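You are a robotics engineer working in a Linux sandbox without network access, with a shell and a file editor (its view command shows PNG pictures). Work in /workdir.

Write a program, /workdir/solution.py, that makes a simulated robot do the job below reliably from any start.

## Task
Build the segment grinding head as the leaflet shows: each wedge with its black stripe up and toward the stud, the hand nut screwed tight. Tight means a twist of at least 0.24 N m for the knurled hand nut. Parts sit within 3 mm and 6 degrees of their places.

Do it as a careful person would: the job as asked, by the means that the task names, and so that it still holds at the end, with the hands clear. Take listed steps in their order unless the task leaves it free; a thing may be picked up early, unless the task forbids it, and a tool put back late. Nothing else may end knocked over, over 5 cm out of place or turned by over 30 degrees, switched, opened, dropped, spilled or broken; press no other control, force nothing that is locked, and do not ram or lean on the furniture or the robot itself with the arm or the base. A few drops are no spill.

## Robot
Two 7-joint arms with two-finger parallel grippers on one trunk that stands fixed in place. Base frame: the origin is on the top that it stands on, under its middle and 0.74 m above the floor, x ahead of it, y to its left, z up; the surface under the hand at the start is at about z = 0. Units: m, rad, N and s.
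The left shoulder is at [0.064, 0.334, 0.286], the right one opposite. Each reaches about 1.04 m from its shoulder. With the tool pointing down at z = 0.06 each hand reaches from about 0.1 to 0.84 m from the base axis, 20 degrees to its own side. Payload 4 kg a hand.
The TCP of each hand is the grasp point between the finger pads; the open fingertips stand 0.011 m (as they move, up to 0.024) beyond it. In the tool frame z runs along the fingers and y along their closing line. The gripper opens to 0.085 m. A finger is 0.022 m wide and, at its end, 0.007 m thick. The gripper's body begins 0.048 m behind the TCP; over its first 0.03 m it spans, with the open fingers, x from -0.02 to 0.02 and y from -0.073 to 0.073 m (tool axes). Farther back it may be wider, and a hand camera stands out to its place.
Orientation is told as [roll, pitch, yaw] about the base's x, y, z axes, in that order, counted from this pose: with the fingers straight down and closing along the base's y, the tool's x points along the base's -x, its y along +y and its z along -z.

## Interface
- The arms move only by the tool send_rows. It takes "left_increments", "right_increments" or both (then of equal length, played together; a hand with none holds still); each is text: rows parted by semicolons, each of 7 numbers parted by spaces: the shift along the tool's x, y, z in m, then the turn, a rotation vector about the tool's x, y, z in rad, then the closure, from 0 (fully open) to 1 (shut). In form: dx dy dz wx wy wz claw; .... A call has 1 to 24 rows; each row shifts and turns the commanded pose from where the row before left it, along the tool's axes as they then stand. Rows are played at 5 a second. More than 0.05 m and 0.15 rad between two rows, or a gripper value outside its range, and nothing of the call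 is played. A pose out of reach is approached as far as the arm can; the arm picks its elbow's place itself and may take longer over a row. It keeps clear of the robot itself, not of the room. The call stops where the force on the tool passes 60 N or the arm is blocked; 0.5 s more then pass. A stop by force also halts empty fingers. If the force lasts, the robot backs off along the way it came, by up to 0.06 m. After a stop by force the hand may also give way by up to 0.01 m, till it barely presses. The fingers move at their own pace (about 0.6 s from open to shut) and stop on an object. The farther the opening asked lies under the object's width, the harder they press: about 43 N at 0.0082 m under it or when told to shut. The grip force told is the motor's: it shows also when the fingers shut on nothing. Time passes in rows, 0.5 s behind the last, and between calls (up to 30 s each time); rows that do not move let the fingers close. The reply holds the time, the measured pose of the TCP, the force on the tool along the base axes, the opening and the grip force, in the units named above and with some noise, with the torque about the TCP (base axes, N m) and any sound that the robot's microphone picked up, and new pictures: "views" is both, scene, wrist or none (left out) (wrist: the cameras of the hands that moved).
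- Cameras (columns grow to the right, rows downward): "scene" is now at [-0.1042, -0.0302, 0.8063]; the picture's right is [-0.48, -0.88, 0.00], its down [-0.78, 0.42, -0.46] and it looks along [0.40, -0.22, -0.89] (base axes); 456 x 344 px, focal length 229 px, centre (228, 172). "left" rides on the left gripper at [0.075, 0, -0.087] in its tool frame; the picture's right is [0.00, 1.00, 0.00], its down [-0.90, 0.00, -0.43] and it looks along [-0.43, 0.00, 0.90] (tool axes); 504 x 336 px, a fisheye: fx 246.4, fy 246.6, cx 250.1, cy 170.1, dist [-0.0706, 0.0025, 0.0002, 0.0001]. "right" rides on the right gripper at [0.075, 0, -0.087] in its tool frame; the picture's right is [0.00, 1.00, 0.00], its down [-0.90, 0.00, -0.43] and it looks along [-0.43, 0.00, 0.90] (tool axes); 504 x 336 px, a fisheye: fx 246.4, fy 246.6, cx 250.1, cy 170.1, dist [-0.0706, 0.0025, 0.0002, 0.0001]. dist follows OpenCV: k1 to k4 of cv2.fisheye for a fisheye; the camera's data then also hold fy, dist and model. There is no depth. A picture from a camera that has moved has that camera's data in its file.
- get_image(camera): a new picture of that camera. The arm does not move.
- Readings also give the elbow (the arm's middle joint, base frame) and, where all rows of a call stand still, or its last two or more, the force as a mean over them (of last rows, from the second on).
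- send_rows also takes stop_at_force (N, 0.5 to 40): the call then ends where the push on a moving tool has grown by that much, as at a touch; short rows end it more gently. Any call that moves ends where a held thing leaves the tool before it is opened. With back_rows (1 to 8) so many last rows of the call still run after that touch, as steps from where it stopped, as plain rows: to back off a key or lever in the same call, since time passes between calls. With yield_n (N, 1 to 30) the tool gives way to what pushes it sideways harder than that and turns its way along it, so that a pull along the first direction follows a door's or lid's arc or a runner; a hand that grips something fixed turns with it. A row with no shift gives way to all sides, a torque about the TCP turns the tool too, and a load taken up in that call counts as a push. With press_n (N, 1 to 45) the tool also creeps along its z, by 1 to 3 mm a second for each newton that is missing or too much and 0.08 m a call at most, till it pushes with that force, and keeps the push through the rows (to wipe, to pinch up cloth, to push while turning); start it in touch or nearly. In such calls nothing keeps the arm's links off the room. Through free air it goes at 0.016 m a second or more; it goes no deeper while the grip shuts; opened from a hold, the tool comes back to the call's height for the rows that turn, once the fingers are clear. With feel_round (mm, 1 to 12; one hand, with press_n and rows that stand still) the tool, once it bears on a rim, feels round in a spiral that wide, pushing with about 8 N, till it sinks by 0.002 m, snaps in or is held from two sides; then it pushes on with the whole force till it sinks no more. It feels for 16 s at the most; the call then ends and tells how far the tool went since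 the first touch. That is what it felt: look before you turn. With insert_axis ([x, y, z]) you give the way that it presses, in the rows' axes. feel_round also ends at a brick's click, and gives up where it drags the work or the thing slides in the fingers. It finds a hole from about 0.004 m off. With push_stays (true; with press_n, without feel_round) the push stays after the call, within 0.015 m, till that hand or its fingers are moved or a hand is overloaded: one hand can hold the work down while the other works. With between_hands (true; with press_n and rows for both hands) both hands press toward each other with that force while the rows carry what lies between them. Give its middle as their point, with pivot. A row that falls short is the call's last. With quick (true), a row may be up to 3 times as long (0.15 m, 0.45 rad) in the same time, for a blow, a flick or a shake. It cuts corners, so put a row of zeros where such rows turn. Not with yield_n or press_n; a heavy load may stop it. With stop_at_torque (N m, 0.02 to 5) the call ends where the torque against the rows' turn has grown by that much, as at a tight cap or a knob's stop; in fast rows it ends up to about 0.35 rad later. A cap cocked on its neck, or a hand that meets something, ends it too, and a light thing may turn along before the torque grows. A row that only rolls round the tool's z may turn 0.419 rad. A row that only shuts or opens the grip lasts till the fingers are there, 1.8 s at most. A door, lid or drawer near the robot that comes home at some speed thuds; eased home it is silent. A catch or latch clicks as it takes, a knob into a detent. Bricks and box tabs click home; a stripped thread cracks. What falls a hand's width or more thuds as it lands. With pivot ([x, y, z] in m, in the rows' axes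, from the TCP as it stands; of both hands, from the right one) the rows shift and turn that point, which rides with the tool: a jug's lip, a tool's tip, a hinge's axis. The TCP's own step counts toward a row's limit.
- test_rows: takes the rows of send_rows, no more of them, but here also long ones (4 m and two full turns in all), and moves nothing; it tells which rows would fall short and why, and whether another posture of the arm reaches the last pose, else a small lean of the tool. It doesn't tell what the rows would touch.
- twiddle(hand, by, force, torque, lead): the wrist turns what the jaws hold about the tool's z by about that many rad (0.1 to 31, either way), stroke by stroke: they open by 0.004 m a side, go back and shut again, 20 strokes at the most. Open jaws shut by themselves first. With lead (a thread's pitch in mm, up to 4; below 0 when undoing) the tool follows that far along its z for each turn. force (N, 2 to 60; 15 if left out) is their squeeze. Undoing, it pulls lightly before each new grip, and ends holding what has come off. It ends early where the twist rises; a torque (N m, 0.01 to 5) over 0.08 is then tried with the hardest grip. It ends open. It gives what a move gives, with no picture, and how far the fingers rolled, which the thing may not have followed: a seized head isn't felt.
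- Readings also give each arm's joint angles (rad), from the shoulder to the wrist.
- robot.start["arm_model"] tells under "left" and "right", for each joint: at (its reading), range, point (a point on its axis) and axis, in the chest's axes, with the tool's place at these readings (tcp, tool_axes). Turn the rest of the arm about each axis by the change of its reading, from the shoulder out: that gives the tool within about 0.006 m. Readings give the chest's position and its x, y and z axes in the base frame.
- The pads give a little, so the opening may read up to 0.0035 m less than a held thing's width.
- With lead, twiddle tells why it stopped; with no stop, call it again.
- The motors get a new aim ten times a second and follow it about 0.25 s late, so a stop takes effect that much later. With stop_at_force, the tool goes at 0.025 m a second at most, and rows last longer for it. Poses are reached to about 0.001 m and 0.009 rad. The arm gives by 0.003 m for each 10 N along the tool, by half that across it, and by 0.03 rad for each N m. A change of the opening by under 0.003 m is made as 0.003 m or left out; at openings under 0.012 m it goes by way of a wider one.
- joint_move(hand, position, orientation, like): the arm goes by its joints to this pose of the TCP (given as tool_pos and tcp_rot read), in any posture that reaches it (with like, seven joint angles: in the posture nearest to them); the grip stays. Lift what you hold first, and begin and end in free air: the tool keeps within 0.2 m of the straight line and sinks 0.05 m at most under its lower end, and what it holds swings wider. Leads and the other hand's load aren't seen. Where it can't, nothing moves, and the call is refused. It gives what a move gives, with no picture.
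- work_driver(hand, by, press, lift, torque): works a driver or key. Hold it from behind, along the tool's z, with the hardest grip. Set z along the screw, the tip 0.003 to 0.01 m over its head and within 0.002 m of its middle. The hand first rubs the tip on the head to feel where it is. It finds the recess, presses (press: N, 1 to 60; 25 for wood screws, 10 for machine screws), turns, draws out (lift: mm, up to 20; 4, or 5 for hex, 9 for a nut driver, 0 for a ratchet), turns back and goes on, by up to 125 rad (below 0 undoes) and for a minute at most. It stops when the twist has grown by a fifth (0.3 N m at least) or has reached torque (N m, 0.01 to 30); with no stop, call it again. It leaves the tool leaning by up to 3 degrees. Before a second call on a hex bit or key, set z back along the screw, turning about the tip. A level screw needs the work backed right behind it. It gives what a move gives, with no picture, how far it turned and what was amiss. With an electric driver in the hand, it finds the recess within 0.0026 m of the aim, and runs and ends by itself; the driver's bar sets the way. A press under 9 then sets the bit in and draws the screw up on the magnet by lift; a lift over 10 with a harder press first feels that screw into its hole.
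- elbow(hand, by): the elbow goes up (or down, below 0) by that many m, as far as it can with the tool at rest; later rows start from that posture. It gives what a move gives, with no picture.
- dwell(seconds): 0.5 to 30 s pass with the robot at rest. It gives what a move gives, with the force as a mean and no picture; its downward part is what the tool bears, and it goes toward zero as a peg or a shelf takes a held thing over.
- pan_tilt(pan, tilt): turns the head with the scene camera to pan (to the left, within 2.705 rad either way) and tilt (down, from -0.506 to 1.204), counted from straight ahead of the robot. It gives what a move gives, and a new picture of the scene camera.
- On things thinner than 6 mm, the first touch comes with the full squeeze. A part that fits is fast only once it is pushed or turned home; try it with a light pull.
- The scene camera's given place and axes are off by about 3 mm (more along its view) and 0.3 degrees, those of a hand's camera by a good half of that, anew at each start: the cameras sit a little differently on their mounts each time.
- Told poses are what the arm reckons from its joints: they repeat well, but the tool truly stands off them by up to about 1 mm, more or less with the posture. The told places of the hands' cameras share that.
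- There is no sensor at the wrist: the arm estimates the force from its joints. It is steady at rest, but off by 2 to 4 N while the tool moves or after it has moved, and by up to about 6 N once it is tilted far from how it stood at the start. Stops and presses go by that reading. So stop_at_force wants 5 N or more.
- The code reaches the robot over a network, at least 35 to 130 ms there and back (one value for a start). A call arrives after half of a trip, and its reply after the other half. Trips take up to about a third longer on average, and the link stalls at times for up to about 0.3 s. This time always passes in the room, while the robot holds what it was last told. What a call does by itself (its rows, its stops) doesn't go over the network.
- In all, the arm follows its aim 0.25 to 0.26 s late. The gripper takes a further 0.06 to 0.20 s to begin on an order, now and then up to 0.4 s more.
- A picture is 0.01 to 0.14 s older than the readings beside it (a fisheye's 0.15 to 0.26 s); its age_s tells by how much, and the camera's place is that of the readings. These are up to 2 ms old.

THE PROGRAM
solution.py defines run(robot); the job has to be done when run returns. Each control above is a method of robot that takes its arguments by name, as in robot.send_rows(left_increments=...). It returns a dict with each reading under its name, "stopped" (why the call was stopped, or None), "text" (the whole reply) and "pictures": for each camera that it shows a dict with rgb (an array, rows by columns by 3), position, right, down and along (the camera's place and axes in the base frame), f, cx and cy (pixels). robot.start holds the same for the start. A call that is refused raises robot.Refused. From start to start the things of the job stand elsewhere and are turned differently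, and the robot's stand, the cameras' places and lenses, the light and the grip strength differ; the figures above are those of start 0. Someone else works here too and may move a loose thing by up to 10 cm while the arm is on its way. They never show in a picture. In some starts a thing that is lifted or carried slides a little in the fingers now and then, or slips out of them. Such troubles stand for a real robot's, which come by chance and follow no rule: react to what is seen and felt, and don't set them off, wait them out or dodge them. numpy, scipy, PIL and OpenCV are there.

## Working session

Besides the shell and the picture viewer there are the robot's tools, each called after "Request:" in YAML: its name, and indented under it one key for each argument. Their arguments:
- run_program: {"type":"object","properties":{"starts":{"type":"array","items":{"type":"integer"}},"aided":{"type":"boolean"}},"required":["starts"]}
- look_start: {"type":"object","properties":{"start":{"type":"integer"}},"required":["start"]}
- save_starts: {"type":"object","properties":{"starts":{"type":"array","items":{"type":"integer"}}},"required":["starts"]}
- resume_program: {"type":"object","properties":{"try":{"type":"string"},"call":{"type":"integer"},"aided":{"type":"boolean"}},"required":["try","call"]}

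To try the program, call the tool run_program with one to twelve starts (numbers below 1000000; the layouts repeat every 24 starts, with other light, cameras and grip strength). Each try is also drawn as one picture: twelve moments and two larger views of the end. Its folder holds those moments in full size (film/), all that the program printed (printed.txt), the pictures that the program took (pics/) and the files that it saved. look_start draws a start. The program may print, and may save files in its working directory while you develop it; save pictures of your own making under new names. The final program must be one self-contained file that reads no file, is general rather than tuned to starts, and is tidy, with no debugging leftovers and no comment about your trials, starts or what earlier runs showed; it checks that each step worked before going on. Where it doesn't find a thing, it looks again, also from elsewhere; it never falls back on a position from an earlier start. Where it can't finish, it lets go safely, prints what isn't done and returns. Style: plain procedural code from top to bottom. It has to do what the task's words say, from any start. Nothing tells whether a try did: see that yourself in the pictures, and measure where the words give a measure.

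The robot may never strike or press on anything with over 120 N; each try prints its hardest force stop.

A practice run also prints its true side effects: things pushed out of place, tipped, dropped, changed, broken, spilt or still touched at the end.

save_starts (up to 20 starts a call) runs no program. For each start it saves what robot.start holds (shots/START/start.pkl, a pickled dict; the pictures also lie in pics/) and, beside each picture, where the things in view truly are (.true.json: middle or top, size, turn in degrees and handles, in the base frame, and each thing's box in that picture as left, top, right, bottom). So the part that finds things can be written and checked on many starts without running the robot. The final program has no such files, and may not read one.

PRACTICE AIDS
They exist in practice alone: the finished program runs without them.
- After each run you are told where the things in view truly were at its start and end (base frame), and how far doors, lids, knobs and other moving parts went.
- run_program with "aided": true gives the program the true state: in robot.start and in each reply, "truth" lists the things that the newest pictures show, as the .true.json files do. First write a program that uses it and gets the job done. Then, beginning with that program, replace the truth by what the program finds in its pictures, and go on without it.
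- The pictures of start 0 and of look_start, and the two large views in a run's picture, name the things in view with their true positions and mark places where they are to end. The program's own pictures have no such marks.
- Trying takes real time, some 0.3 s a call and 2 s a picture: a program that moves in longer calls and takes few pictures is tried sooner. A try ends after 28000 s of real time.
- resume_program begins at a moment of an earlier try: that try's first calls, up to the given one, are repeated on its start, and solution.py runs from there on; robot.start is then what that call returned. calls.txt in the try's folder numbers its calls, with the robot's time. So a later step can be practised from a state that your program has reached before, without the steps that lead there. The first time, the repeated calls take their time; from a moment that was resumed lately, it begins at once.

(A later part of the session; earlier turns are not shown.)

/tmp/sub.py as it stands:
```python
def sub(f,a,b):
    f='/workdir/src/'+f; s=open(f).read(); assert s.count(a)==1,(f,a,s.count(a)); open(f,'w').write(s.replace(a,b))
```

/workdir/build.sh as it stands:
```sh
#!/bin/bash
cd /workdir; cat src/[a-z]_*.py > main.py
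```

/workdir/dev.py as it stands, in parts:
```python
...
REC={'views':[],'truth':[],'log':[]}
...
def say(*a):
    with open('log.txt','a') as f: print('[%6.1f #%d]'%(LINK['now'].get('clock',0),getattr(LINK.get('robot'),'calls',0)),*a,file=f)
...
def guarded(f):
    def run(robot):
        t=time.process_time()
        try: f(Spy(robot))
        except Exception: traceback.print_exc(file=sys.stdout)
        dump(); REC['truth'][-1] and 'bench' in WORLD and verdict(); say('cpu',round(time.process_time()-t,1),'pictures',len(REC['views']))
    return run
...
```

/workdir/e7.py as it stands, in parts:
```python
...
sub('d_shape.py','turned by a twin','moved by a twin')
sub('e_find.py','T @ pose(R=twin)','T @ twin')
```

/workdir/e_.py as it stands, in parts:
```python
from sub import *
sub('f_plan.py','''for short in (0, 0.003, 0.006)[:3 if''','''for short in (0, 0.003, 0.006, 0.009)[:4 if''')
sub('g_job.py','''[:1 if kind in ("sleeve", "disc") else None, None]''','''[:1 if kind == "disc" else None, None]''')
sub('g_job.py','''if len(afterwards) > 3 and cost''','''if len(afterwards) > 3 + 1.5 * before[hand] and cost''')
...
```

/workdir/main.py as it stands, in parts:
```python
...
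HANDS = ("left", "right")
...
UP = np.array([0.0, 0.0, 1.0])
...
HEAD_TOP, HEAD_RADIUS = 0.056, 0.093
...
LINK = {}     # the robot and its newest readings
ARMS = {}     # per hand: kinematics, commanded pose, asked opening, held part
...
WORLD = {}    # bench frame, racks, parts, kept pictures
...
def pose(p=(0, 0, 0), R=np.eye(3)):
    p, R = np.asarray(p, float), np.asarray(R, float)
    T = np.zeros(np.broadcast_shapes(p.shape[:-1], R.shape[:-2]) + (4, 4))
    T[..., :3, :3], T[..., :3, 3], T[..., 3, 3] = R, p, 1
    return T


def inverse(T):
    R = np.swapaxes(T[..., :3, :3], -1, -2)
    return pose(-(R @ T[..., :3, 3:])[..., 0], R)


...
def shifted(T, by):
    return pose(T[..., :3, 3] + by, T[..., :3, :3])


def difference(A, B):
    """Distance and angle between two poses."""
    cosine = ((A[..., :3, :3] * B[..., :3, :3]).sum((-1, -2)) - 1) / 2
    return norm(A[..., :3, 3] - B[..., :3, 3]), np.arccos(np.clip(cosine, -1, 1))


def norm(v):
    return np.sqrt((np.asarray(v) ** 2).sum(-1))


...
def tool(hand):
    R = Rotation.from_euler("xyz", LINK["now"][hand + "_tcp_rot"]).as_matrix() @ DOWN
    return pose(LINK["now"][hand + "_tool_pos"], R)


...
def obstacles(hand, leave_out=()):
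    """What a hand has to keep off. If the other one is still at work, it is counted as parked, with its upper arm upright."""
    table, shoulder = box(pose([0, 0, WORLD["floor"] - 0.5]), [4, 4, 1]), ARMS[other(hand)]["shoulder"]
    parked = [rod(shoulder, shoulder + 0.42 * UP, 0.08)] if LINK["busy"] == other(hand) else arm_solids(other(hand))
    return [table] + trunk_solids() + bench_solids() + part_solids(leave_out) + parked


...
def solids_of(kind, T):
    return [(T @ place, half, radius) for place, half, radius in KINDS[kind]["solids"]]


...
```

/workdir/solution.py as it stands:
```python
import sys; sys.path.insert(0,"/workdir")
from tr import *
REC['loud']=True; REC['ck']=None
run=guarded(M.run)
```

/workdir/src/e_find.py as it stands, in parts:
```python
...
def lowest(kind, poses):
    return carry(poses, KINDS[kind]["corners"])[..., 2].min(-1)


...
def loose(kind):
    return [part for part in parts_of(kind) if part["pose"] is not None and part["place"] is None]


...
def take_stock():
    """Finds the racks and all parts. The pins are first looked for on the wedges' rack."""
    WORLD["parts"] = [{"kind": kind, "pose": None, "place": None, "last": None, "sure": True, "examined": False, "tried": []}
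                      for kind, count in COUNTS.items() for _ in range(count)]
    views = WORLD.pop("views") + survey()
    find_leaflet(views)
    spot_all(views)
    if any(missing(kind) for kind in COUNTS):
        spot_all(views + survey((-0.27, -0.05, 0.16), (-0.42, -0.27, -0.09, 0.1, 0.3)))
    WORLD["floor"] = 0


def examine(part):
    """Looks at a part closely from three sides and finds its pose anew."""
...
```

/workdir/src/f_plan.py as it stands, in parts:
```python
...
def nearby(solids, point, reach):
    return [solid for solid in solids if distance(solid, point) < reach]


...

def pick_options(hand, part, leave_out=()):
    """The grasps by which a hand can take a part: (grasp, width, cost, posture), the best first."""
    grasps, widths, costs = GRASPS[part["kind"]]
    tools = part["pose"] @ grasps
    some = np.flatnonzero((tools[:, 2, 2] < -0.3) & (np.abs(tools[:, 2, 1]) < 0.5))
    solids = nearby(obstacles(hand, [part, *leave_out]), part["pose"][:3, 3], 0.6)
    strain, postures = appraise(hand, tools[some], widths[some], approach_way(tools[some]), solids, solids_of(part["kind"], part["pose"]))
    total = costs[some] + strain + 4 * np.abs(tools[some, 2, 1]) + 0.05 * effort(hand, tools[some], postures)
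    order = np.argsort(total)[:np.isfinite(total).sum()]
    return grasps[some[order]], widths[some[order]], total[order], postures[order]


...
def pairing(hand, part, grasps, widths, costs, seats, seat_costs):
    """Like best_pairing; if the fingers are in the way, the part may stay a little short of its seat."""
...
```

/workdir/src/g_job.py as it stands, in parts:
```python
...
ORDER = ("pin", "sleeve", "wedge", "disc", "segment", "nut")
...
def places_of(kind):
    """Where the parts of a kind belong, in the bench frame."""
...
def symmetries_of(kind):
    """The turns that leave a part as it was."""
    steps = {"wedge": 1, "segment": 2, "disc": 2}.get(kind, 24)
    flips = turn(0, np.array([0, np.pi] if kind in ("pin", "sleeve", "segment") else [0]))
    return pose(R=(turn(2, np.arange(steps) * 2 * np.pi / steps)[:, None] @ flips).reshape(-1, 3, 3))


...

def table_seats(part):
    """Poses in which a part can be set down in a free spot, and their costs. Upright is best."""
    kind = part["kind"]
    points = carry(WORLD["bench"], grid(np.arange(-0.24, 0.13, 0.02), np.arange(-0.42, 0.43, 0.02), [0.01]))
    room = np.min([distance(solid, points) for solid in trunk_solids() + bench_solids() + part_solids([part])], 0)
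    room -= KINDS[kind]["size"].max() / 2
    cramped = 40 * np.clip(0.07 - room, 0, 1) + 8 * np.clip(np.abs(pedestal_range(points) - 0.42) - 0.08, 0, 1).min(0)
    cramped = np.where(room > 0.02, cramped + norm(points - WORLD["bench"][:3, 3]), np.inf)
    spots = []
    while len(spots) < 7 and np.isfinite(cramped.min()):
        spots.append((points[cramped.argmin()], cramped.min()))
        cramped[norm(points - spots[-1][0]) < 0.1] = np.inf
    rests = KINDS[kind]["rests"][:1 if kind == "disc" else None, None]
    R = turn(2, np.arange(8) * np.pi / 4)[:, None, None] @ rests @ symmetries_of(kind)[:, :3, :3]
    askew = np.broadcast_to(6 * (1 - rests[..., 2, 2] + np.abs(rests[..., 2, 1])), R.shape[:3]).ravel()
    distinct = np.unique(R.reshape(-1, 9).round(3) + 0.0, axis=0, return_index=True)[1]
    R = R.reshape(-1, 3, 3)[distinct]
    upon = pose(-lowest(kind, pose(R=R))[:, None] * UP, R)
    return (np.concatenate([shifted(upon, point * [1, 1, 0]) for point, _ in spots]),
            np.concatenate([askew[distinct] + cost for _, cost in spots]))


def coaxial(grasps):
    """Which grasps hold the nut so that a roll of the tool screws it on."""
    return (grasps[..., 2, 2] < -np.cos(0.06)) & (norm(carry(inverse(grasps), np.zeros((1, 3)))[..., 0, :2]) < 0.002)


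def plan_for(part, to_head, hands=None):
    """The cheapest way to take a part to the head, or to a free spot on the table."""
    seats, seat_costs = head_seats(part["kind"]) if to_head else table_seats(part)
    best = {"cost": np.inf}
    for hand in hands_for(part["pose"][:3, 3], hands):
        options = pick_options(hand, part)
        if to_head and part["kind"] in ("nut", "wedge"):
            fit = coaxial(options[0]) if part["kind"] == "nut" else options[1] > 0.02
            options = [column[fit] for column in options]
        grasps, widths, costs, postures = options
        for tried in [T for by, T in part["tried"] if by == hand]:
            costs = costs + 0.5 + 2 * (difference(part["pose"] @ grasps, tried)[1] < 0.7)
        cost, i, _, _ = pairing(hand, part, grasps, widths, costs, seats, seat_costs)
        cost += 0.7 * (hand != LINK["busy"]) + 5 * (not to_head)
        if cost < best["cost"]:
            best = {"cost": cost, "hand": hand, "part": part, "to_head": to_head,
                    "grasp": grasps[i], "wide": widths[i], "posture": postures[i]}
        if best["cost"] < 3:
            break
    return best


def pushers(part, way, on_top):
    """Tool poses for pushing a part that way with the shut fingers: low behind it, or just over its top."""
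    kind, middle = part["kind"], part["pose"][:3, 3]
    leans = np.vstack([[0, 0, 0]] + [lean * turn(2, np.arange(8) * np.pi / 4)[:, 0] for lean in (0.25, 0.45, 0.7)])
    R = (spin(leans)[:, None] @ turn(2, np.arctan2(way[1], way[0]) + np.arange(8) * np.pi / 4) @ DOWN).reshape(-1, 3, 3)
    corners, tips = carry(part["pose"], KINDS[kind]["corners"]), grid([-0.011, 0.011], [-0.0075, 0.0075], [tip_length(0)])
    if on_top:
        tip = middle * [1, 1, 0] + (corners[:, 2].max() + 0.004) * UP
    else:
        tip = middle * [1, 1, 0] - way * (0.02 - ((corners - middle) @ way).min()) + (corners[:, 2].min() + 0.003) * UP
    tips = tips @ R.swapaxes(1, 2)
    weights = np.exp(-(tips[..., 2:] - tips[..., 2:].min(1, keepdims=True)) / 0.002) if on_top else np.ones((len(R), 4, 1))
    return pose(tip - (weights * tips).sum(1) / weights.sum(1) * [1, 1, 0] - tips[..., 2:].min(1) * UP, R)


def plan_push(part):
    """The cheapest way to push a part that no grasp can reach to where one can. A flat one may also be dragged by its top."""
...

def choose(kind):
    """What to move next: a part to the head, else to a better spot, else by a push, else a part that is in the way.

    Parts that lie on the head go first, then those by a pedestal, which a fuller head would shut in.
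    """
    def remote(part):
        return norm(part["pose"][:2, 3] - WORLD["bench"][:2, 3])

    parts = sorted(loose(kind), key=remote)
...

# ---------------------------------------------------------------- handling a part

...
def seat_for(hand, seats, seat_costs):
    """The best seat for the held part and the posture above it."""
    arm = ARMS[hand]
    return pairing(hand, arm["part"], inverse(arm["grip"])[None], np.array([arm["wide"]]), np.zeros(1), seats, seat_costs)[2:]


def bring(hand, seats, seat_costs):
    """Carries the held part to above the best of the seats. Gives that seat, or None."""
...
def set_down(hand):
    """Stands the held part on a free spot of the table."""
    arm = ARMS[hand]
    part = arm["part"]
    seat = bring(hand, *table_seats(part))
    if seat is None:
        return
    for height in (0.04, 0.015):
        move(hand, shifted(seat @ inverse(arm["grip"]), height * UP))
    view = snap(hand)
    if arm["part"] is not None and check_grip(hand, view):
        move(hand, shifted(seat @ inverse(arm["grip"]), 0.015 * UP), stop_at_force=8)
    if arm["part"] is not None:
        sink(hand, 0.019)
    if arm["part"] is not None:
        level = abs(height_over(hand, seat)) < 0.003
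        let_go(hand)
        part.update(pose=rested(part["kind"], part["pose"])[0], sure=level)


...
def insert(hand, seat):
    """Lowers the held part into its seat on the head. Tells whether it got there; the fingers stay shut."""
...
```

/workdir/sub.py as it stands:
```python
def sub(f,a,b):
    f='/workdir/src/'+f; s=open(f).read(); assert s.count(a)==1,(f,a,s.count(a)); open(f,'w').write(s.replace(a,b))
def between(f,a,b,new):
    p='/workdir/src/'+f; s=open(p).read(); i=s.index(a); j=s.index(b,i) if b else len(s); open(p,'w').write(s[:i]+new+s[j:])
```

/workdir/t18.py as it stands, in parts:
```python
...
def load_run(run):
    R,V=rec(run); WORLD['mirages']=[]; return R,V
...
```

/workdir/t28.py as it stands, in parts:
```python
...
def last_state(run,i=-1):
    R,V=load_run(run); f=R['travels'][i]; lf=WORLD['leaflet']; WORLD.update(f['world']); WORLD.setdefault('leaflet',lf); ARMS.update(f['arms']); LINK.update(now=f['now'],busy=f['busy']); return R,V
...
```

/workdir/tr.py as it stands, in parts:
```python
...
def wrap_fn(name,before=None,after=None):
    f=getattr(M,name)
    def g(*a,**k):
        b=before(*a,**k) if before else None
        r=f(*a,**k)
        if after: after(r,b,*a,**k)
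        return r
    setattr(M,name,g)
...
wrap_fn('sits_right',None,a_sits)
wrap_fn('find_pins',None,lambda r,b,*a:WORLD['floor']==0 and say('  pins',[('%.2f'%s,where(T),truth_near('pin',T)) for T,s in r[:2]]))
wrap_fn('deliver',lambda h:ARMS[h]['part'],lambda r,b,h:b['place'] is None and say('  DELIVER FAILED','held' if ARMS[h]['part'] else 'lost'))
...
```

```bash
cd /workdir; cat > ed1.py <<'E'
from sub import *
sub('f_plan.py','''def pick_options(hand, part, leave_out=()):
    """The grasps by which a hand can take a part: (grasp, width, cost, posture), the best first."""''','''def pick_options(hand, part, leave_out=(), extra=()):
    """The grasps by which a hand can take a part: (grasp, width, cost, posture), the best first."""''')
sub('f_plan.py','''nearby(obstacles(hand, [part, *leave_out]), part''','''nearby([*obstacles(hand, [part, *leave_out]), *extra], part''')
sub('g_job.py','''def table_seats(part):''','''def askew(kind, R):
    """How many quarter turns it takes to stand a part up that is turned like this."""
    ups = R[..., None, 2:3, :] @ symmetries_of(kind)[:, :3, :3]
    return (1 - ups[..., 0, 2] + np.abs(ups[..., 0, 1])).min(-1)


def table_seats(part):''')
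between('g_job.py','''    askew = np.broadcast_to''','''def coaxial''','''    R = R.reshape(-1, 3, 3)[np.unique(R.reshape(-1, 9).round(3) + 0.0, axis=0, return_index=True)[1]]
    upon = pose(-lowest(kind, pose(R=R))[:, None] * UP, R)
    return (np.concatenate([shifted(upon, point * [1, 1, 0]) for point, _ in spots]),
            np.concatenate([6 * askew(kind, R) + cost for _, cost in spots]))


''')
sub('g_job.py','cost, i, _, _ = pairing(hand, part, grasps','cost, i, seat, _ = pairing(hand, part, grasps')
sub('g_job.py','''"part": part, "to_head": to_head,
''','''"part": part, "to_head": to_head, "seat": seat,
''')
sub('g_job.py','''def pushers(part, way, on_top):''','''def leads_on(part, seat):
    """Whether a part could be taken from a seat on the table to the head, or at least be stood up further."""
    kind, there = part["kind"], {**part, "pose": seat, "tried": []}
    if np.isfinite(plan_for(there, True)["cost"]):
        return True
    plan = plan_for(there, False)
    return np.isfinite(plan["cost"]) and askew(kind, plan["seat"][:3, :3]) < askew(kind, seat[:3, :3]) - 0.5


def pushers(part, way, on_top):''')
between('g_job.py','def choose(kind):','# ---------------------------------------------------------------- handling a part','''def shut_in(part):
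    """Whether a part would be hard to reach once the others of its kind stand in the head."""
    kind = part["kind"]
    full = [solid for T in WORLD["bench"] @ places_of(kind) for solid in solids_of(kind, T)]
    return all(len(pick_options(hand, part, loose(kind), full)[2]) < 12 for hand in WORLD["hands"])


def plans_for(parts):
    """Ways to get on with some parts, the most direct first: to the head or a better spot, by a push, by clearing the way."""
    for hands, goals in ((None, ((True, 3.2), (False, 9))), (HANDS, ((False, 9),))):
        best = {"cost": np.inf}
        for to_head, enough in goals:
            for part in parts:
                if best["cost"] > enough:
                    best = min(best, plan_for(part, to_head, hands), key=lambda plan: plan["cost"])
        yield best
    for part in parts:
        yield plan_push(part)
    others = [part for kind in ORDER for part in loose(kind) if part["cleared"] < 2 and not any(part is p for p in parts)]
    gaps = [min(difference(part["pose"], stuck["pose"])[0] for stuck in parts) for part in others]
    for k in np.argsort(gaps)[:(np.array(gaps) < 0.17).sum()]:
        others[k]["cleared"] += 1
        if not others[k]["sure"]:
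            examine(others[k])
        if others[k]["pose"] is not None:
            yield plan_for(others[k], False)


def choose(kind):
    """What to move next. Parts that lie on the head go first, and segments that a fuller head would shut in."""
    def remote(part):
        return norm(part["pose"][:2, 3] - WORLD["bench"][:2, 3])

    parts = sorted(loose(kind), key=remote)
    urgent = [part for part in parts if remote(part) < HEAD_RADIUS or kind == "segment" and shut_in(part)]
    return next((plan for some in (urgent, parts) if some for plan in plans_for(some) if np.isfinite(plan["cost"])), None)


''')
sub('e_find.py','''"examined": False, "tried": []}''','''"examined": False, "tried": [], "cleared": 0}''')
sub('g_job.py','''    """Stands the held part on a free spot of the table."""
    arm = ARMS[hand]
    part = arm["part"]
    seat = bring(hand, *table_seats(part))
''','''    """Stands the held part on a new, free spot of the table, if possible so that it can be taken further from there."""
    arm = ARMS[hand]
    part = arm["part"]
    seats, costs = table_seats(part)
    costs += norm(seats[:, :2, 3] - tool(hand)[:2, 3]) < 0.1
    for _ in range(10):
        seat = seat_for(hand, seats, costs)[0]
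        if seat is None or leads_on(part, seat):
            break
        off, turned = difference(seats[:, None], seat @ symmetries_of(part["kind"]))
        there, alike = off[:, 0] < 0.05, turned.min(1) < 0.3
        costs += 0.3 * there + 0.3 * alike + 3 * (there & alike)
    seat = bring(hand, seats, costs)
''')
E
python ed1.py; ./build.sh; cat > t30.py <<'E'
from t28 import *
R,V=last_state('024_start22',-8)
f=[i for i,t in enumerate(R['travels']) if t['arms']['right']['part'] is None][-3]
R,V=last_state('024_start22',f)
for p in WORLD['parts']: p['tried']=[]; p['cleared']=0
part=loose('wedge')[0]
for step in range(4):
    t=time.time(); plan=choose('wedge'); hand=plan['hand']; print(plan['to_head'],plan['cost'],time.time()-t)
    if plan['to_head']: break
    ARMS[hand].update(part=part,grip=inverse(plan['grasp']),wide=plan['wide']); old=part['pose']; part['pose']=None
    seats, costs = table_seats(part)
    costs += norm(seats[:, :2, 3] - old[:2, 3]) < 0.1
    for _ in range(10):
        seat = seat_for(hand, seats, costs)[0]; ok=leads_on(part,seat); print('  ',mm(seat),ok,round(time.time()-t,1))
        if ok: break
        off, turned = difference(seats[:, None], seat @ symmetries_of(part["kind"]))
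        there, alike = off[:, 0] < 0.05, turned.min(1) < 0.3
        costs += 0.3 * there + 0.3 * alike + 3 * (there & alike)
    ARMS[hand]['part']=None; part['pose']=seat
R,V=load_run('024_start44')
f=[i for i,t in enumerate(R['travels']) if t['now']['clock']>760][0]
R,V=last_state('024_start44',f)
for p in WORLD['parts']: p['tried']=[]; p['cleared']=0
t=time.time(); print([shut_in(p) for p in loose('segment')],time.time()-t); p=choose('segment'); print({k:v for k,v in p.items() if k not in('part','grasp')},mm(p['part']['pose']),time.time()-t)
E
python t30.py
```

```text
False 12.341527333823134 0.19159674644470215
   [ 143.73 -763.73    7.9    -0.     90.      0.  ] True 0.3
True 4.749550193366193 0.045650482177734375
[False, False, False, False, True, False] 0.9448072910308838
{'cost': np.float64(15.529339807646227), 'hand': 'left', 'to_head': False, 'seat': array([[ 0.   ,  0.707,  0.707,  0.316],
       [ 0.   ,  0.707, -0.707, -0.095],
       [-1.   ,  0.   , -0.   ,  0.009],
       [ 0.   ,  0.   ,  0.   ,  1.   ]]), 'wide': np.float64(0.05), 'posture': array([ 1.34 ,  1.203,  0.   ,  0.474,  0.   ,  1.465, -0.634])} [ 196.98 -336.99    9.02 -103.81   38.23  103.81] 2.2465481758117676
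```

```bash
cd /workdir; python - <<'E'
from sub import *
sub('g_job.py','''        others[k]["cleared"] += 1
        if not others[k]["sure"]:
            examine(others[k])
        if others[k]["pose"] is not None:
            yield plan_for(others[k], False)
''','''        if not others[k]["sure"]:
            examine(others[k])
        if others[k]["pose"] is not None:
            plan = plan_for(others[k], False)
            others[k]["cleared"] += np.isfinite(plan["cost"])
            yield plan
''')
s=open('tr.py').read()
s=s.replace("""wrap_fn('find_pins',None,lambda r,b,*a:WORLD['floor']==0 and say(""","""wrap_fn('find_pins',None,lambda r,b,views,low,high:REC.setdefault('pins',[]).append(dict(idx=[v['index'] for v in views],low=low,high=high,parts=[dict(p) for p in WORLD['parts']],bench=WORLD['bench'],leaflet=WORLD['leaflet'],clock=LINK['now']['clock'],true=[t for T in REC['truth'][-len(views):] for t in T or [] if 'pin' in t['name']])))
wrap_fn('find_pins',None,lambda r,b,*a:WORLD['floor']==0 and say(""")
s=s.replace("for p in WORLD['parts']: p['tried']=[]","for p in WORLD['parts']: p['tried']=[]; p.setdefault('cleared',0)")
open('tr.py','w').write(s)
open('sol_pin.py','w').write('''import sys; sys.path.insert(0,"/workdir")
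from tr import *
REC['loud']=True; REC['ck']=None
REC['drop']=dict(pin=3)
M.ORDER=ORDER
_f=M.fit_parts
M.fit_parts=lambda kind: _f(kind) and False
run=guarded(M.run)
''')
E
./build.sh; cp sol_pin.py solution.py
```

```text
(no output)
```

Request:
run_program:
  starts: [48,49,51,52,55,56,58,61]
  aided: true

```text
start 48: the program ran to its end; ended at 508 s after 348 calls; force stops 0; side effects: none; picture: runs/025_start48/film.png
truly, at the start (base frame, m): grinding segment middle [0.011, -0.172, 0.043], turned 40.0 degrees; brass wedge middle [0.252, -0.768, 0.02], turned -113.0 degrees; grinding segment middle [0.534, -0.137, 0.043], turned 90.0 degrees; brass wedge middle [0.154, -0.606, 0.02], turned 155.0 degrees; grinding segment middle [0.151, -0.375, 0.043], turned 122.0 degrees; brass wedge middle [0.153, -0.471, 0.02], turned 179.0 degrees; grinding segment middle [0.117, -0.267, 0.043], turned 5.0 degrees; brass wedge middle [0.174, -0.522, 0.02], turned 8.0 degrees; grinding segment middle [0.414, -0.451, 0.043], turned 137.0 degrees; brass wedge middle [0.355, -0.482, 0.02], turned 165.0 degrees; grinding segment middle [0.259, -0.255, 0.043], turned -73.0 degrees; brass wedge middle [0.242, -0.48, 0.02], turned 64.0 degrees; drive pin middle [0.242, -0.604, 0.029], turned 177.0 degrees; drive pin middle [0.302, -0.607, 0.029], turned 177.0 degrees; nylon sleeve middle [0.372, -0.701, 0.007], turned 148.0 degrees; clamp disc middle [0.443, 0.004, 0.013], turned -32.0 degrees
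truly, at the end (base frame, m): grinding segment middle [0.011, -0.172, 0.043], turned 40.0 degrees; brass wedge middle [0.252, -0.768, 0.02], turned -113.0 degrees; grinding segment middle [0.534, -0.137, 0.043], turned 90.0 degrees; brass wedge middle [0.414, -0.796, 0.02], turned 180.0 degrees; grinding segment middle [0.151, -0.375, 0.043], turned 122.0 degrees; brass wedge middle [0.197, 0.005, 0.02], turned -45.0 degrees; grinding segment middle [0.117, -0.267, 0.043], turned 5.0 degrees; brass wedge middle [0.053, -0.675, 0.02], turned -45.0 degrees; grinding segment middle [0.074, -0.796, 0.043], turned 90.0 degrees; brass wedge middle [0.296, -0.035, 0.02], turned -135.0 degrees; grinding segment middle [0.259, -0.255, 0.043], turned -73.0 degrees; brass wedge middle [0.155, -0.715, 0.02], turned 45.0 degrees; drive pin middle [0.295, -0.408, 0.063], turned -167.0 degrees; drive pin middle [0.286, -0.504, 0.005], turned 79.0 degrees; nylon sleeve middle [0.372, -0.701, 0.007], turned 148.0 degrees; clamp disc middle [0.443, 0.004, 0.013], turned -32.0 degrees
Not done: fitting of pin, sleeve, wedge, disc, segment, nut.
VERDICT {'segment': (6, 414.1, 0), 'wedge': (6, 396.4, 135), 'pin': (1, 0.8, 0), 'sleeve': (1, 339.2, 0), 'disc': (1, 413.2, 0), 'nut': (1, 328.1, 0)}

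start 49: the program ran to its end; ended at 434 s after 313 calls; force stops 0; side effects: none; picture: runs/025_start49/film.png
truly, at the start (base frame, m): grinding segment middle [0.152, -0.31, 0.043], turned -150.0 degrees; brass wedge middle [0.21, -0.4, 0.02], turned 161.0 degrees; grinding segment middle [0.471, -0.473, 0.043], turned -103.0 degrees; brass wedge middle [0.368, -0.739, 0.02], turned 1.0 degrees; grinding segment middle [0.226, -0.316, 0.043], turned -73.0 degrees; brass wedge middle [0.159, -0.601, 0.02], turned -120.0 degrees; grinding segment middle [0.486, -0.432, 0.043], turned 90.0 degrees; brass wedge middle [0.498, -0.592, 0.02], turned -148.0 degrees; grinding segment middle [0.44, -0.311, 0.043], turned 75.0 degrees; brass wedge middle [0.325, -0.751, 0.02], turned -73.0 degrees; grinding segment middle [0.297, -0.299, 0.043], turned 55.0 degrees; brass wedge middle [0.178, -0.509, 0.02], turned -34.0 degrees; drive pin middle [0.275, -0.652, 0.029], turned -180.0 degrees; drive pin middle [0.335, -0.652, 0.029], turned -180.0 degrees; nylon sleeve middle [0.431, -0.52, 0.011], turned 150.0 degrees; clamp disc middle [0.223, -0.078, 0.013], turned 75.0 degrees
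truly, at the end (base frame, m): grinding segment middle [0.152, -0.31, 0.043], turned -150.0 degrees; brass wedge middle [0.21, -0.4, 0.02], turned 161.0 degrees; grinding segment middle [0.406, -0.065, 0.043], turned -45.0 degrees; brass wedge middle [0.368, -0.739, 0.02], turned 1.0 degrees; grinding segment middle [0.226, -0.316, 0.043], turned -73.0 degrees; brass wedge middle [0.159, -0.601, 0.02], turned -120.0 degrees; grinding segment middle [0.224, -0.846, 0.043], turned 45.0 degrees; brass wedge middle [0.106, -0.785, 0.02], turned 180.0 degrees; grinding segment middle [0.44, -0.311, 0.043], turned 75.0 degrees; brass wedge middle [0.325, -0.751, 0.02], turned -73.0 degrees; grinding segment middle [0.297, -0.299, 0.043], turned 55.0 degrees; brass wedge middle [0.178, -0.509, 0.02], turned -34.0 degrees; drive pin middle [0.345, -0.394, 0.063], turned -165.0 degrees; drive pin middle [0.401, -0.542, 0.005], turned -81.0 degrees; nylon sleeve middle [0.431, -0.52, 0.011], turned 150.0 degrees; clamp disc middle [0.223, -0.078, 0.013], turned 75.0 degrees
Not done: fitting of pin, sleeve, wedge, disc, segment, nut.
VERDICT {'segment': (7, 380.1, 0), 'wedge': (6, 385.4, 116), 'pin': (2, 117.2, 90), 'sleeve': (1, 138.5, 22), 'disc': (1, 374.2, 0)}

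start 51: the program ran to its end; ended at 181 s after 144 calls; force stops 0; side effects: none; picture: runs/025_start51/film.png
truly, at the start (base frame, m): grinding segment middle [0.239, -0.328, 0.043], turned -47.0 degrees; brass wedge middle [0.473, -0.756, 0.02], turned 63.0 degrees; grinding segment middle [0.296, -0.225, 0.049], turned 0.0 degrees; brass wedge middle [0.477, -0.473, 0.02], turned -83.0 degrees; grinding segment middle [0.458, -0.153, 0.043], turned 83.0 degrees; brass wedge middle [0.136, -0.413, 0.02], turned 94.0 degrees; grinding segment middle [0.459, -0.306, 0.043], turned -122.0 degrees; brass wedge middle [0.306, -0.713, 0.02], turned -81.0 degrees; grinding segment middle [0.156, -0.203, 0.043], turned -145.0 degrees; brass wedge middle [0.122, -0.665, 0.02], turned 146.0 degrees; grinding segment middle [0.334, -0.293, 0.043], turned 61.0 degrees; brass wedge middle [0.269, -0.802, 0.02], turned -29.0 degrees; drive pin middle [0.253, -0.626, 0.029], turned 177.0 degrees; drive pin middle [0.313, -0.629, 0.029], turned 177.0 degrees; nylon sleeve middle [0.485, -0.393, 0.007], turned -4.0 degrees; clamp disc middle [0.426, -0.037, 0.013], turned -101.0 degrees
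truly, at the end (base frame, m): grinding segment middle [0.239, -0.328, 0.043], turned -47.0 degrees; brass wedge middle [0.473, -0.756, 0.02], turned 63.0 degrees; grinding segment middle [0.296, -0.225, 0.049], turned 0.0 degrees; brass wedge middle [0.477, -0.473, 0.02], turned -83.0 degrees; grinding segment middle [0.458, -0.153, 0.043], turned 83.0 degrees; brass wedge middle [0.136, -0.413, 0.02], turned 94.0 degrees; grinding segment middle [0.459, -0.306, 0.043], turned -122.0 degrees; brass wedge middle [0.306, -0.713, 0.02], turned -81.0 degrees; grinding segment middle [0.156, -0.203, 0.043], turned -145.0 degrees; brass wedge middle [0.122, -0.665, 0.02], turned 146.0 degrees; grinding segment middle [0.334, -0.293, 0.043], turned 61.0 degrees; brass wedge middle [0.269, -0.802, 0.02], turned -29.0 degrees; drive pin middle [0.345, -0.457, 0.063], turned -154.0 degrees; drive pin middle [0.345, -0.393, 0.063], turned -137.0 degrees; nylon sleeve middle [0.485, -0.393, 0.007], turned -4.0 degrees; clamp disc middle [0.426, -0.037, 0.013], turned -101.0 degrees
Not done: fitting of pin, sleeve, wedge, disc, segment, nut.
VERDICT {'segment': (6, 232.2, 0), 'wedge': (6, 333.1, 153), 'pin': (2, 1.0, 0), 'sleeve': (1, 153.3, 0), 'disc': (1, 402.6, 0)}

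start 52: the program ran to its end; ended at 205 s after 161 calls; force stops 0; side effects: none; picture: runs/025_start52/film.png
truly, at the start (base frame, m): grinding segment middle [0.163, -0.354, 0.043], turned -121.0 degrees; brass wedge middle [0.178, -0.48, 0.02], turned -144.0 degrees; grinding segment middle [0.19, -0.415, 0.043], turned -87.0 degrees; brass wedge middle [0.461, -0.631, 0.02], turned 5.0 degrees; grinding segment middle [0.154, -0.187, 0.043], turned 150.0 degrees; brass wedge middle [0.102, -0.602, 0.02], turned 112.0 degrees; grinding segment middle [0.232, -0.123, 0.043], turned -178.0 degrees; brass wedge middle [0.436, -0.714, 0.02], turned 4.0 degrees; grinding segment middle [0.376, -0.297, 0.043], turned 143.0 degrees; brass wedge middle [0.495, -0.536, 0.02], turned -107.0 degrees; grinding segment middle [0.263, -0.311, 0.043], turned 138.0 degrees; brass wedge middle [0.471, -0.363, 0.02], turned 143.0 degrees; drive pin middle [0.252, -0.618, 0.029], turned 176.0 degrees; drive pin middle [0.311, -0.623, 0.029], turned 176.0 degrees; nylon sleeve middle [0.377, -0.774, 0.007], turned -41.0 degrees; clamp disc middle [0.459, -0.079, 0.013], turned -178.0 degrees
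truly, at the end (base frame, m): grinding segment middle [0.163, -0.354, 0.043], turned -121.0 degrees; brass wedge middle [0.178, -0.48, 0.02], turned -144.0 degrees; grinding segment middle [0.19, -0.415, 0.043], turned -87.0 degrees; brass wedge middle [0.461, -0.631, 0.02], turned 5.0 degrees; grinding segment middle [0.154, -0.187, 0.043], turned 150.0 degrees; brass wedge middle [0.102, -0.602, 0.02], turned 112.0 degrees; grinding segment middle [0.232, -0.123, 0.043], turned -178.0 degrees; brass wedge middle [0.436, -0.714, 0.02], turned 4.0 degrees; grinding segment middle [0.376, -0.297, 0.043], turned 143.0 degrees; brass wedge middle [0.495, -0.536, 0.02], turned -107.0 degrees; grinding segment middle [0.263, -0.311, 0.043], turned 138.0 degrees; brass wedge middle [0.471, -0.363, 0.02], turned 143.0 degrees; drive pin middle [0.345, -0.458, 0.063], turned 146.0 degrees; drive pin middle [0.345, -0.393, 0.063], turned 175.0 degrees; nylon sleeve middle [0.377, -0.774, 0.007], turned -41.0 degrees; clamp disc middle [0.459, -0.079, 0.013], turned -178.0 degrees
Not done: fitting of pin, sleeve, wedge, disc, segment, nut.
VERDICT {'segment': (6, 258.7, 0), 'wedge': (6, 253.7, 113), 'pin': (2, 1.0, 0), 'sleeve': (1, 354.7, 0), 'disc': (1, 371.1, 0)}

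start 55: the program ran to its end; ended at 399 s after 275 calls; force stops 0; side effects: none; picture: runs/025_start55/film.png
truly, at the start (base frame, m): grinding segment middle [0.332, -0.362, 0.043], turned 25.0 degrees; brass wedge middle [0.089, -0.512, 0.02], turned 173.0 degrees; grinding segment middle [0.435, -0.459, 0.043], turned -102.0 degrees; brass wedge middle [0.107, -0.811, 0.02], turned -60.0 degrees; grinding segment middle [0.171, -0.41, 0.043], turned -35.0 degrees; brass wedge middle [0.383, -0.792, 0.02], turned 89.0 degrees; grinding segment middle [0.139, -0.311, 0.043], turned -148.0 degrees; brass wedge middle [0.294, -0.818, 0.02], turned -155.0 degrees; grinding segment middle [0.276, -0.343, 0.043], turned -38.0 degrees; brass wedge middle [0.136, -0.611, 0.02], turned 62.0 degrees; grinding segment middle [0.487, -0.209, 0.043], turned 16.0 degrees; brass wedge middle [0.228, -0.571, 0.02], turned -67.0 degrees; drive pin middle [0.244, -0.697, 0.029], turned 178.0 degrees; drive pin middle [0.304, -0.699, 0.029], turned 178.0 degrees; nylon sleeve middle [0.133, -0.728, 0.007], turned -131.0 degrees; clamp disc middle [0.214, -0.109, 0.013], turned -173.0 degrees
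truly, at the end (base frame, m): grinding segment middle [0.194, -0.895, 0.043], turned -45.0 degrees; brass wedge middle [0.089, -0.512, 0.02], turned 173.0 degrees; grinding segment middle [0.396, -0.118, 0.043], turned -45.0 degrees; brass wedge middle [0.107, -0.811, 0.02], turned -60.0 degrees; grinding segment middle [0.171, -0.41, 0.043], turned -35.0 degrees; brass wedge middle [0.383, -0.792, 0.02], turned 89.0 degrees; grinding segment middle [0.139, -0.311, 0.043], turned -148.0 degrees; brass wedge middle [0.294, -0.818, 0.02], turned -155.0 degrees; grinding segment middle [0.276, -0.343, 0.043], turned -38.0 degrees; brass wedge middle [0.136, -0.611, 0.02], turned 62.0 degrees; grinding segment middle [0.487, -0.209, 0.043], turned 16.0 degrees; brass wedge middle [0.228, -0.571, 0.02], turned -67.0 degrees; drive pin middle [0.295, -0.443, 0.063], turned -151.0 degrees; drive pin middle [0.348, -0.592, 0.005], turned 82.0 degrees; nylon sleeve middle [0.133, -0.728, 0.007], turned -131.0 degrees; clamp disc middle [0.214, -0.109, 0.013], turned -173.0 degrees
Not done: fitting of pin, sleeve, wedge, disc, segment, nut.
VERDICT {'segment': (7, 371.4, 0), 'wedge': (7, 339.6, 179), 'pin': (2, 114.7, 90), 'disc': (1, 382.3, 0), 'nut': (1, 325.9, 0), 'sleeve': (1, 304.9, 0)}

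start 56: the program ran to its end; ended at 185 s after 140 calls; force stops 0; side effects: none; picture: runs/025_start56/film.png
truly, at the start (base frame, m): grinding segment middle [0.214, -0.484, 0.043], turned -162.0 degrees; brass wedge middle [0.112, -0.719, 0.02], turned 76.0 degrees; grinding segment middle [0.321, -0.298, 0.009], turned -32.0 degrees; brass wedge middle [0.464, -0.766, 0.02], turned -34.0 degrees; grinding segment middle [0.195, -0.281, 0.043], turned -152.0 degrees; brass wedge middle [0.125, -0.629, 0.02], turned 27.0 degrees; grinding segment middle [0.418, -0.026, 0.043], turned -153.0 degrees; brass wedge middle [0.293, -0.76, 0.02], turned -174.0 degrees; grinding segment middle [0.205, -0.396, 0.043], turned 155.0 degrees; brass wedge middle [0.205, -0.573, 0.02], turned -145.0 degrees; grinding segment middle [0.473, -0.304, 0.043], turned 61.0 degrees; brass wedge middle [0.488, -0.516, 0.02], turned 29.0 degrees; drive pin middle [0.309, -0.672, 0.029], turned -179.0 degrees; drive pin middle [0.369, -0.671, 0.029], turned -179.0 degrees; nylon sleeve middle [0.493, -0.453, 0.007], turned -17.0 degrees; clamp disc middle [0.245, -0.083, 0.013], turned -5.0 degrees
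truly, at the end (base frame, m): grinding segment middle [0.214, -0.484, 0.043], turned -162.0 degrees; brass wedge middle [0.112, -0.719, 0.02], turned 76.0 degrees; grinding segment middle [0.321, -0.298, 0.009], turned -32.0 degrees; brass wedge middle [0.464, -0.766, 0.02], turned -34.0 degrees; grinding segment middle [0.195, -0.281, 0.043], turned -152.0 degrees; brass wedge middle [0.125, -0.629, 0.02], turned 27.0 degrees; grinding segment middle [0.418, -0.026, 0.043], turned -153.0 degrees; brass wedge middle [0.293, -0.76, 0.02], turned -174.0 degrees; grinding segment middle [0.205, -0.396, 0.043], turned 155.0 degrees; brass wedge middle [0.205, -0.573, 0.02], turned -145.0 degrees; grinding segment middle [0.473, -0.304, 0.043], turned 61.0 degrees; brass wedge middle [0.488, -0.516, 0.02], turned 29.0 degrees; drive pin middle [0.345, -0.458, 0.063], turned 176.0 degrees; drive pin middle [0.345, -0.393, 0.063], turned -149.0 degrees; nylon sleeve middle [0.493, -0.453, 0.007], turned -17.0 degrees; clamp disc middle [0.245, -0.083, 0.013], turned -5.0 degrees
Not done: fitting of pin, sleeve, wedge, disc, segment, nut.
VERDICT {'segment': (6, 336.8, 90), 'wedge': (6, 326.8, 177), 'pin': (2, 1.3, 0), 'sleeve': (1, 160.9, 0), 'disc': (1, 362.9, 0)}

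start 58: the program ran to its end; ended at 1314 s after 741 calls; force stops 0; side effects: none; picture: runs/025_start58/film.png
truly, at the start (base frame, m): grinding segment middle [0.348, -0.196, 0.043], turned -87.0 degrees; brass wedge middle [0.313, -0.773, 0.02], turned 85.0 degrees; grinding segment middle [0.056, -0.452, 0.043], turned -85.0 degrees; brass wedge middle [0.041, -0.584, 0.02], turned -173.0 degrees; grinding segment middle [0.32, -0.152, 0.043], turned -97.0 degrees; brass wedge middle [0.077, -0.642, 0.02], turned -108.0 degrees; grinding segment middle [0.373, -0.455, 0.043], turned -161.0 degrees; brass wedge middle [0.012, -0.813, 0.02], turned 126.0 degrees; grinding segment middle [0.314, -0.361, 0.043], turned 152.0 degrees; brass wedge middle [0.12, -0.548, 0.02], turned -132.0 degrees; grinding segment middle [0.379, -0.565, 0.043], turned -109.0 degrees; brass wedge middle [0.144, -0.746, 0.02], turned 95.0 degrees; nylon sleeve middle [0.254, -0.782, 0.007], turned 12.0 degrees; clamp disc middle [0.194, -0.115, 0.013], turned -22.0 degrees; knurled hand nut middle [0.08, -0.732, 0.01], turned 15.0 degrees; knurled arbor nut middle [0.345, 0.03, 0.022], turned -180.0 degrees
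truly, at the end (base frame, m): grinding segment middle [0.348, -0.196, 0.043], turned -87.0 degrees; brass wedge middle [0.313, -0.773, 0.02], turned 85.0 degrees; grinding segment middle [0.124, -0.876, 0.043], turned -135.0 degrees; brass wedge middle [0.041, -0.584, 0.02], turned -173.0 degrees; grinding segment middle [0.32, -0.152, 0.043], turned -97.0 degrees; brass wedge middle [0.077, -0.642, 0.02], turned -108.0 degrees; grinding segment middle [0.373, -0.455, 0.043], turned -161.0 degrees; brass wedge middle [0.012, -0.813, 0.02], turned 126.0 degrees; grinding segment middle [0.314, -0.361, 0.043], turned 152.0 degrees; brass wedge middle [0.12, -0.548, 0.02], turned -132.0 degrees; grinding segment middle [0.379, -0.565, 0.043], turned -109.0 degrees; brass wedge middle [0.144, -0.746, 0.02], turned 95.0 degrees; drive pin middle [0.247, -0.537, 0.051], turned 171.0 degrees; drive pin middle [0.245, -0.507, 0.063], turned -165.0 degrees; nylon sleeve middle [0.254, -0.782, 0.007], turned 12.0 degrees; clamp disc middle [0.194, -0.115, 0.013], turned -22.0 degrees
Not done: fitting of pin, sleeve, wedge, disc, segment, nut.
VERDICT {'segment': (6, 351.7, 0), 'wedge': (6, 363.2, 175), 'pin': (2, 31.9, 55), 'sleeve': (1, 311.8, 0), 'disc': (1, 370.5, 0), 'nut': (1, 319.5, 0)}

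start 61: the program ran to its end; ended at 219 s after 158 calls; force stops 0; side effects: none; picture: runs/025_start61/film.png
truly, at the start (base frame, m): grinding segment middle [0.514, -0.193, 0.043], turned 32.0 degrees; brass wedge middle [0.345, -0.354, 0.02], turned -158.0 degrees; grinding segment middle [0.122, -0.484, 0.043], turned 39.0 degrees; brass wedge middle [0.448, -0.64, 0.02], turned -158.0 degrees; grinding segment middle [0.179, -0.569, 0.043], turned 89.0 degrees; brass wedge middle [0.179, -0.486, 0.02], turned 143.0 degrees; grinding segment middle [0.189, -0.368, 0.043], turned -48.0 degrees; brass wedge middle [0.114, -0.654, 0.02], turned 72.0 degrees; grinding segment middle [0.267, -0.176, 0.043], turned 109.0 degrees; brass wedge middle [0.269, -0.877, 0.02], turned 172.0 degrees; grinding segment middle [0.429, -0.473, 0.043], turned 169.0 degrees; brass wedge middle [0.372, -0.799, 0.02], turned -159.0 degrees; drive pin middle [0.225, -0.702, 0.029], turned 180.0 degrees; nylon sleeve middle [0.237, -0.741, 0.007], turned -126.0 degrees; clamp disc middle [0.09, -0.204, 0.013], turned -94.0 degrees; knurled hand nut middle [0.096, -0.84, 0.01], turned 32.0 degrees
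truly, at the end (base frame, m): grinding segment middle [0.514, -0.193, 0.043], turned 32.0 degrees; brass wedge middle [0.345, -0.354, 0.02], turned -158.0 degrees; grinding segment middle [0.122, -0.484, 0.043], turned 39.0 degrees; brass wedge middle [0.448, -0.64, 0.02], turned -158.0 degrees; grinding segment middle [0.179, -0.569, 0.043], turned 89.0 degrees; brass wedge middle [0.179, -0.486, 0.02], turned 143.0 degrees; grinding segment middle [0.189, -0.368, 0.043], turned -48.0 degrees; brass wedge middle [0.114, -0.654, 0.02], turned 72.0 degrees; grinding segment middle [0.267, -0.176, 0.043], turned 109.0 degrees; brass wedge middle [0.269, -0.877, 0.02], turned 172.0 degrees; grinding segment middle [0.429, -0.473, 0.043], turned 169.0 degrees; brass wedge middle [0.372, -0.799, 0.02], turned -159.0 degrees; drive pin middle [0.295, -0.444, 0.063], turned -151.0 degrees; drive pin middle [0.295, -0.508, 0.063], turned -150.0 degrees; nylon sleeve middle [0.237, -0.741, 0.007], turned -126.0 degrees; clamp disc middle [0.09, -0.204, 0.013], turned -94.0 degrees
Not done: fitting of pin, sleeve, wedge, disc, segment, nut.
VERDICT {'segment': (7, 293.8, 0), 'wedge': (7, 350.3, 138), 'pin': (2, 1.4, 0), 'disc': (1, 346.5, 0), 'nut': (1, 426.5, 0), 'sleeve': (1, 277.8, 0)}
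```

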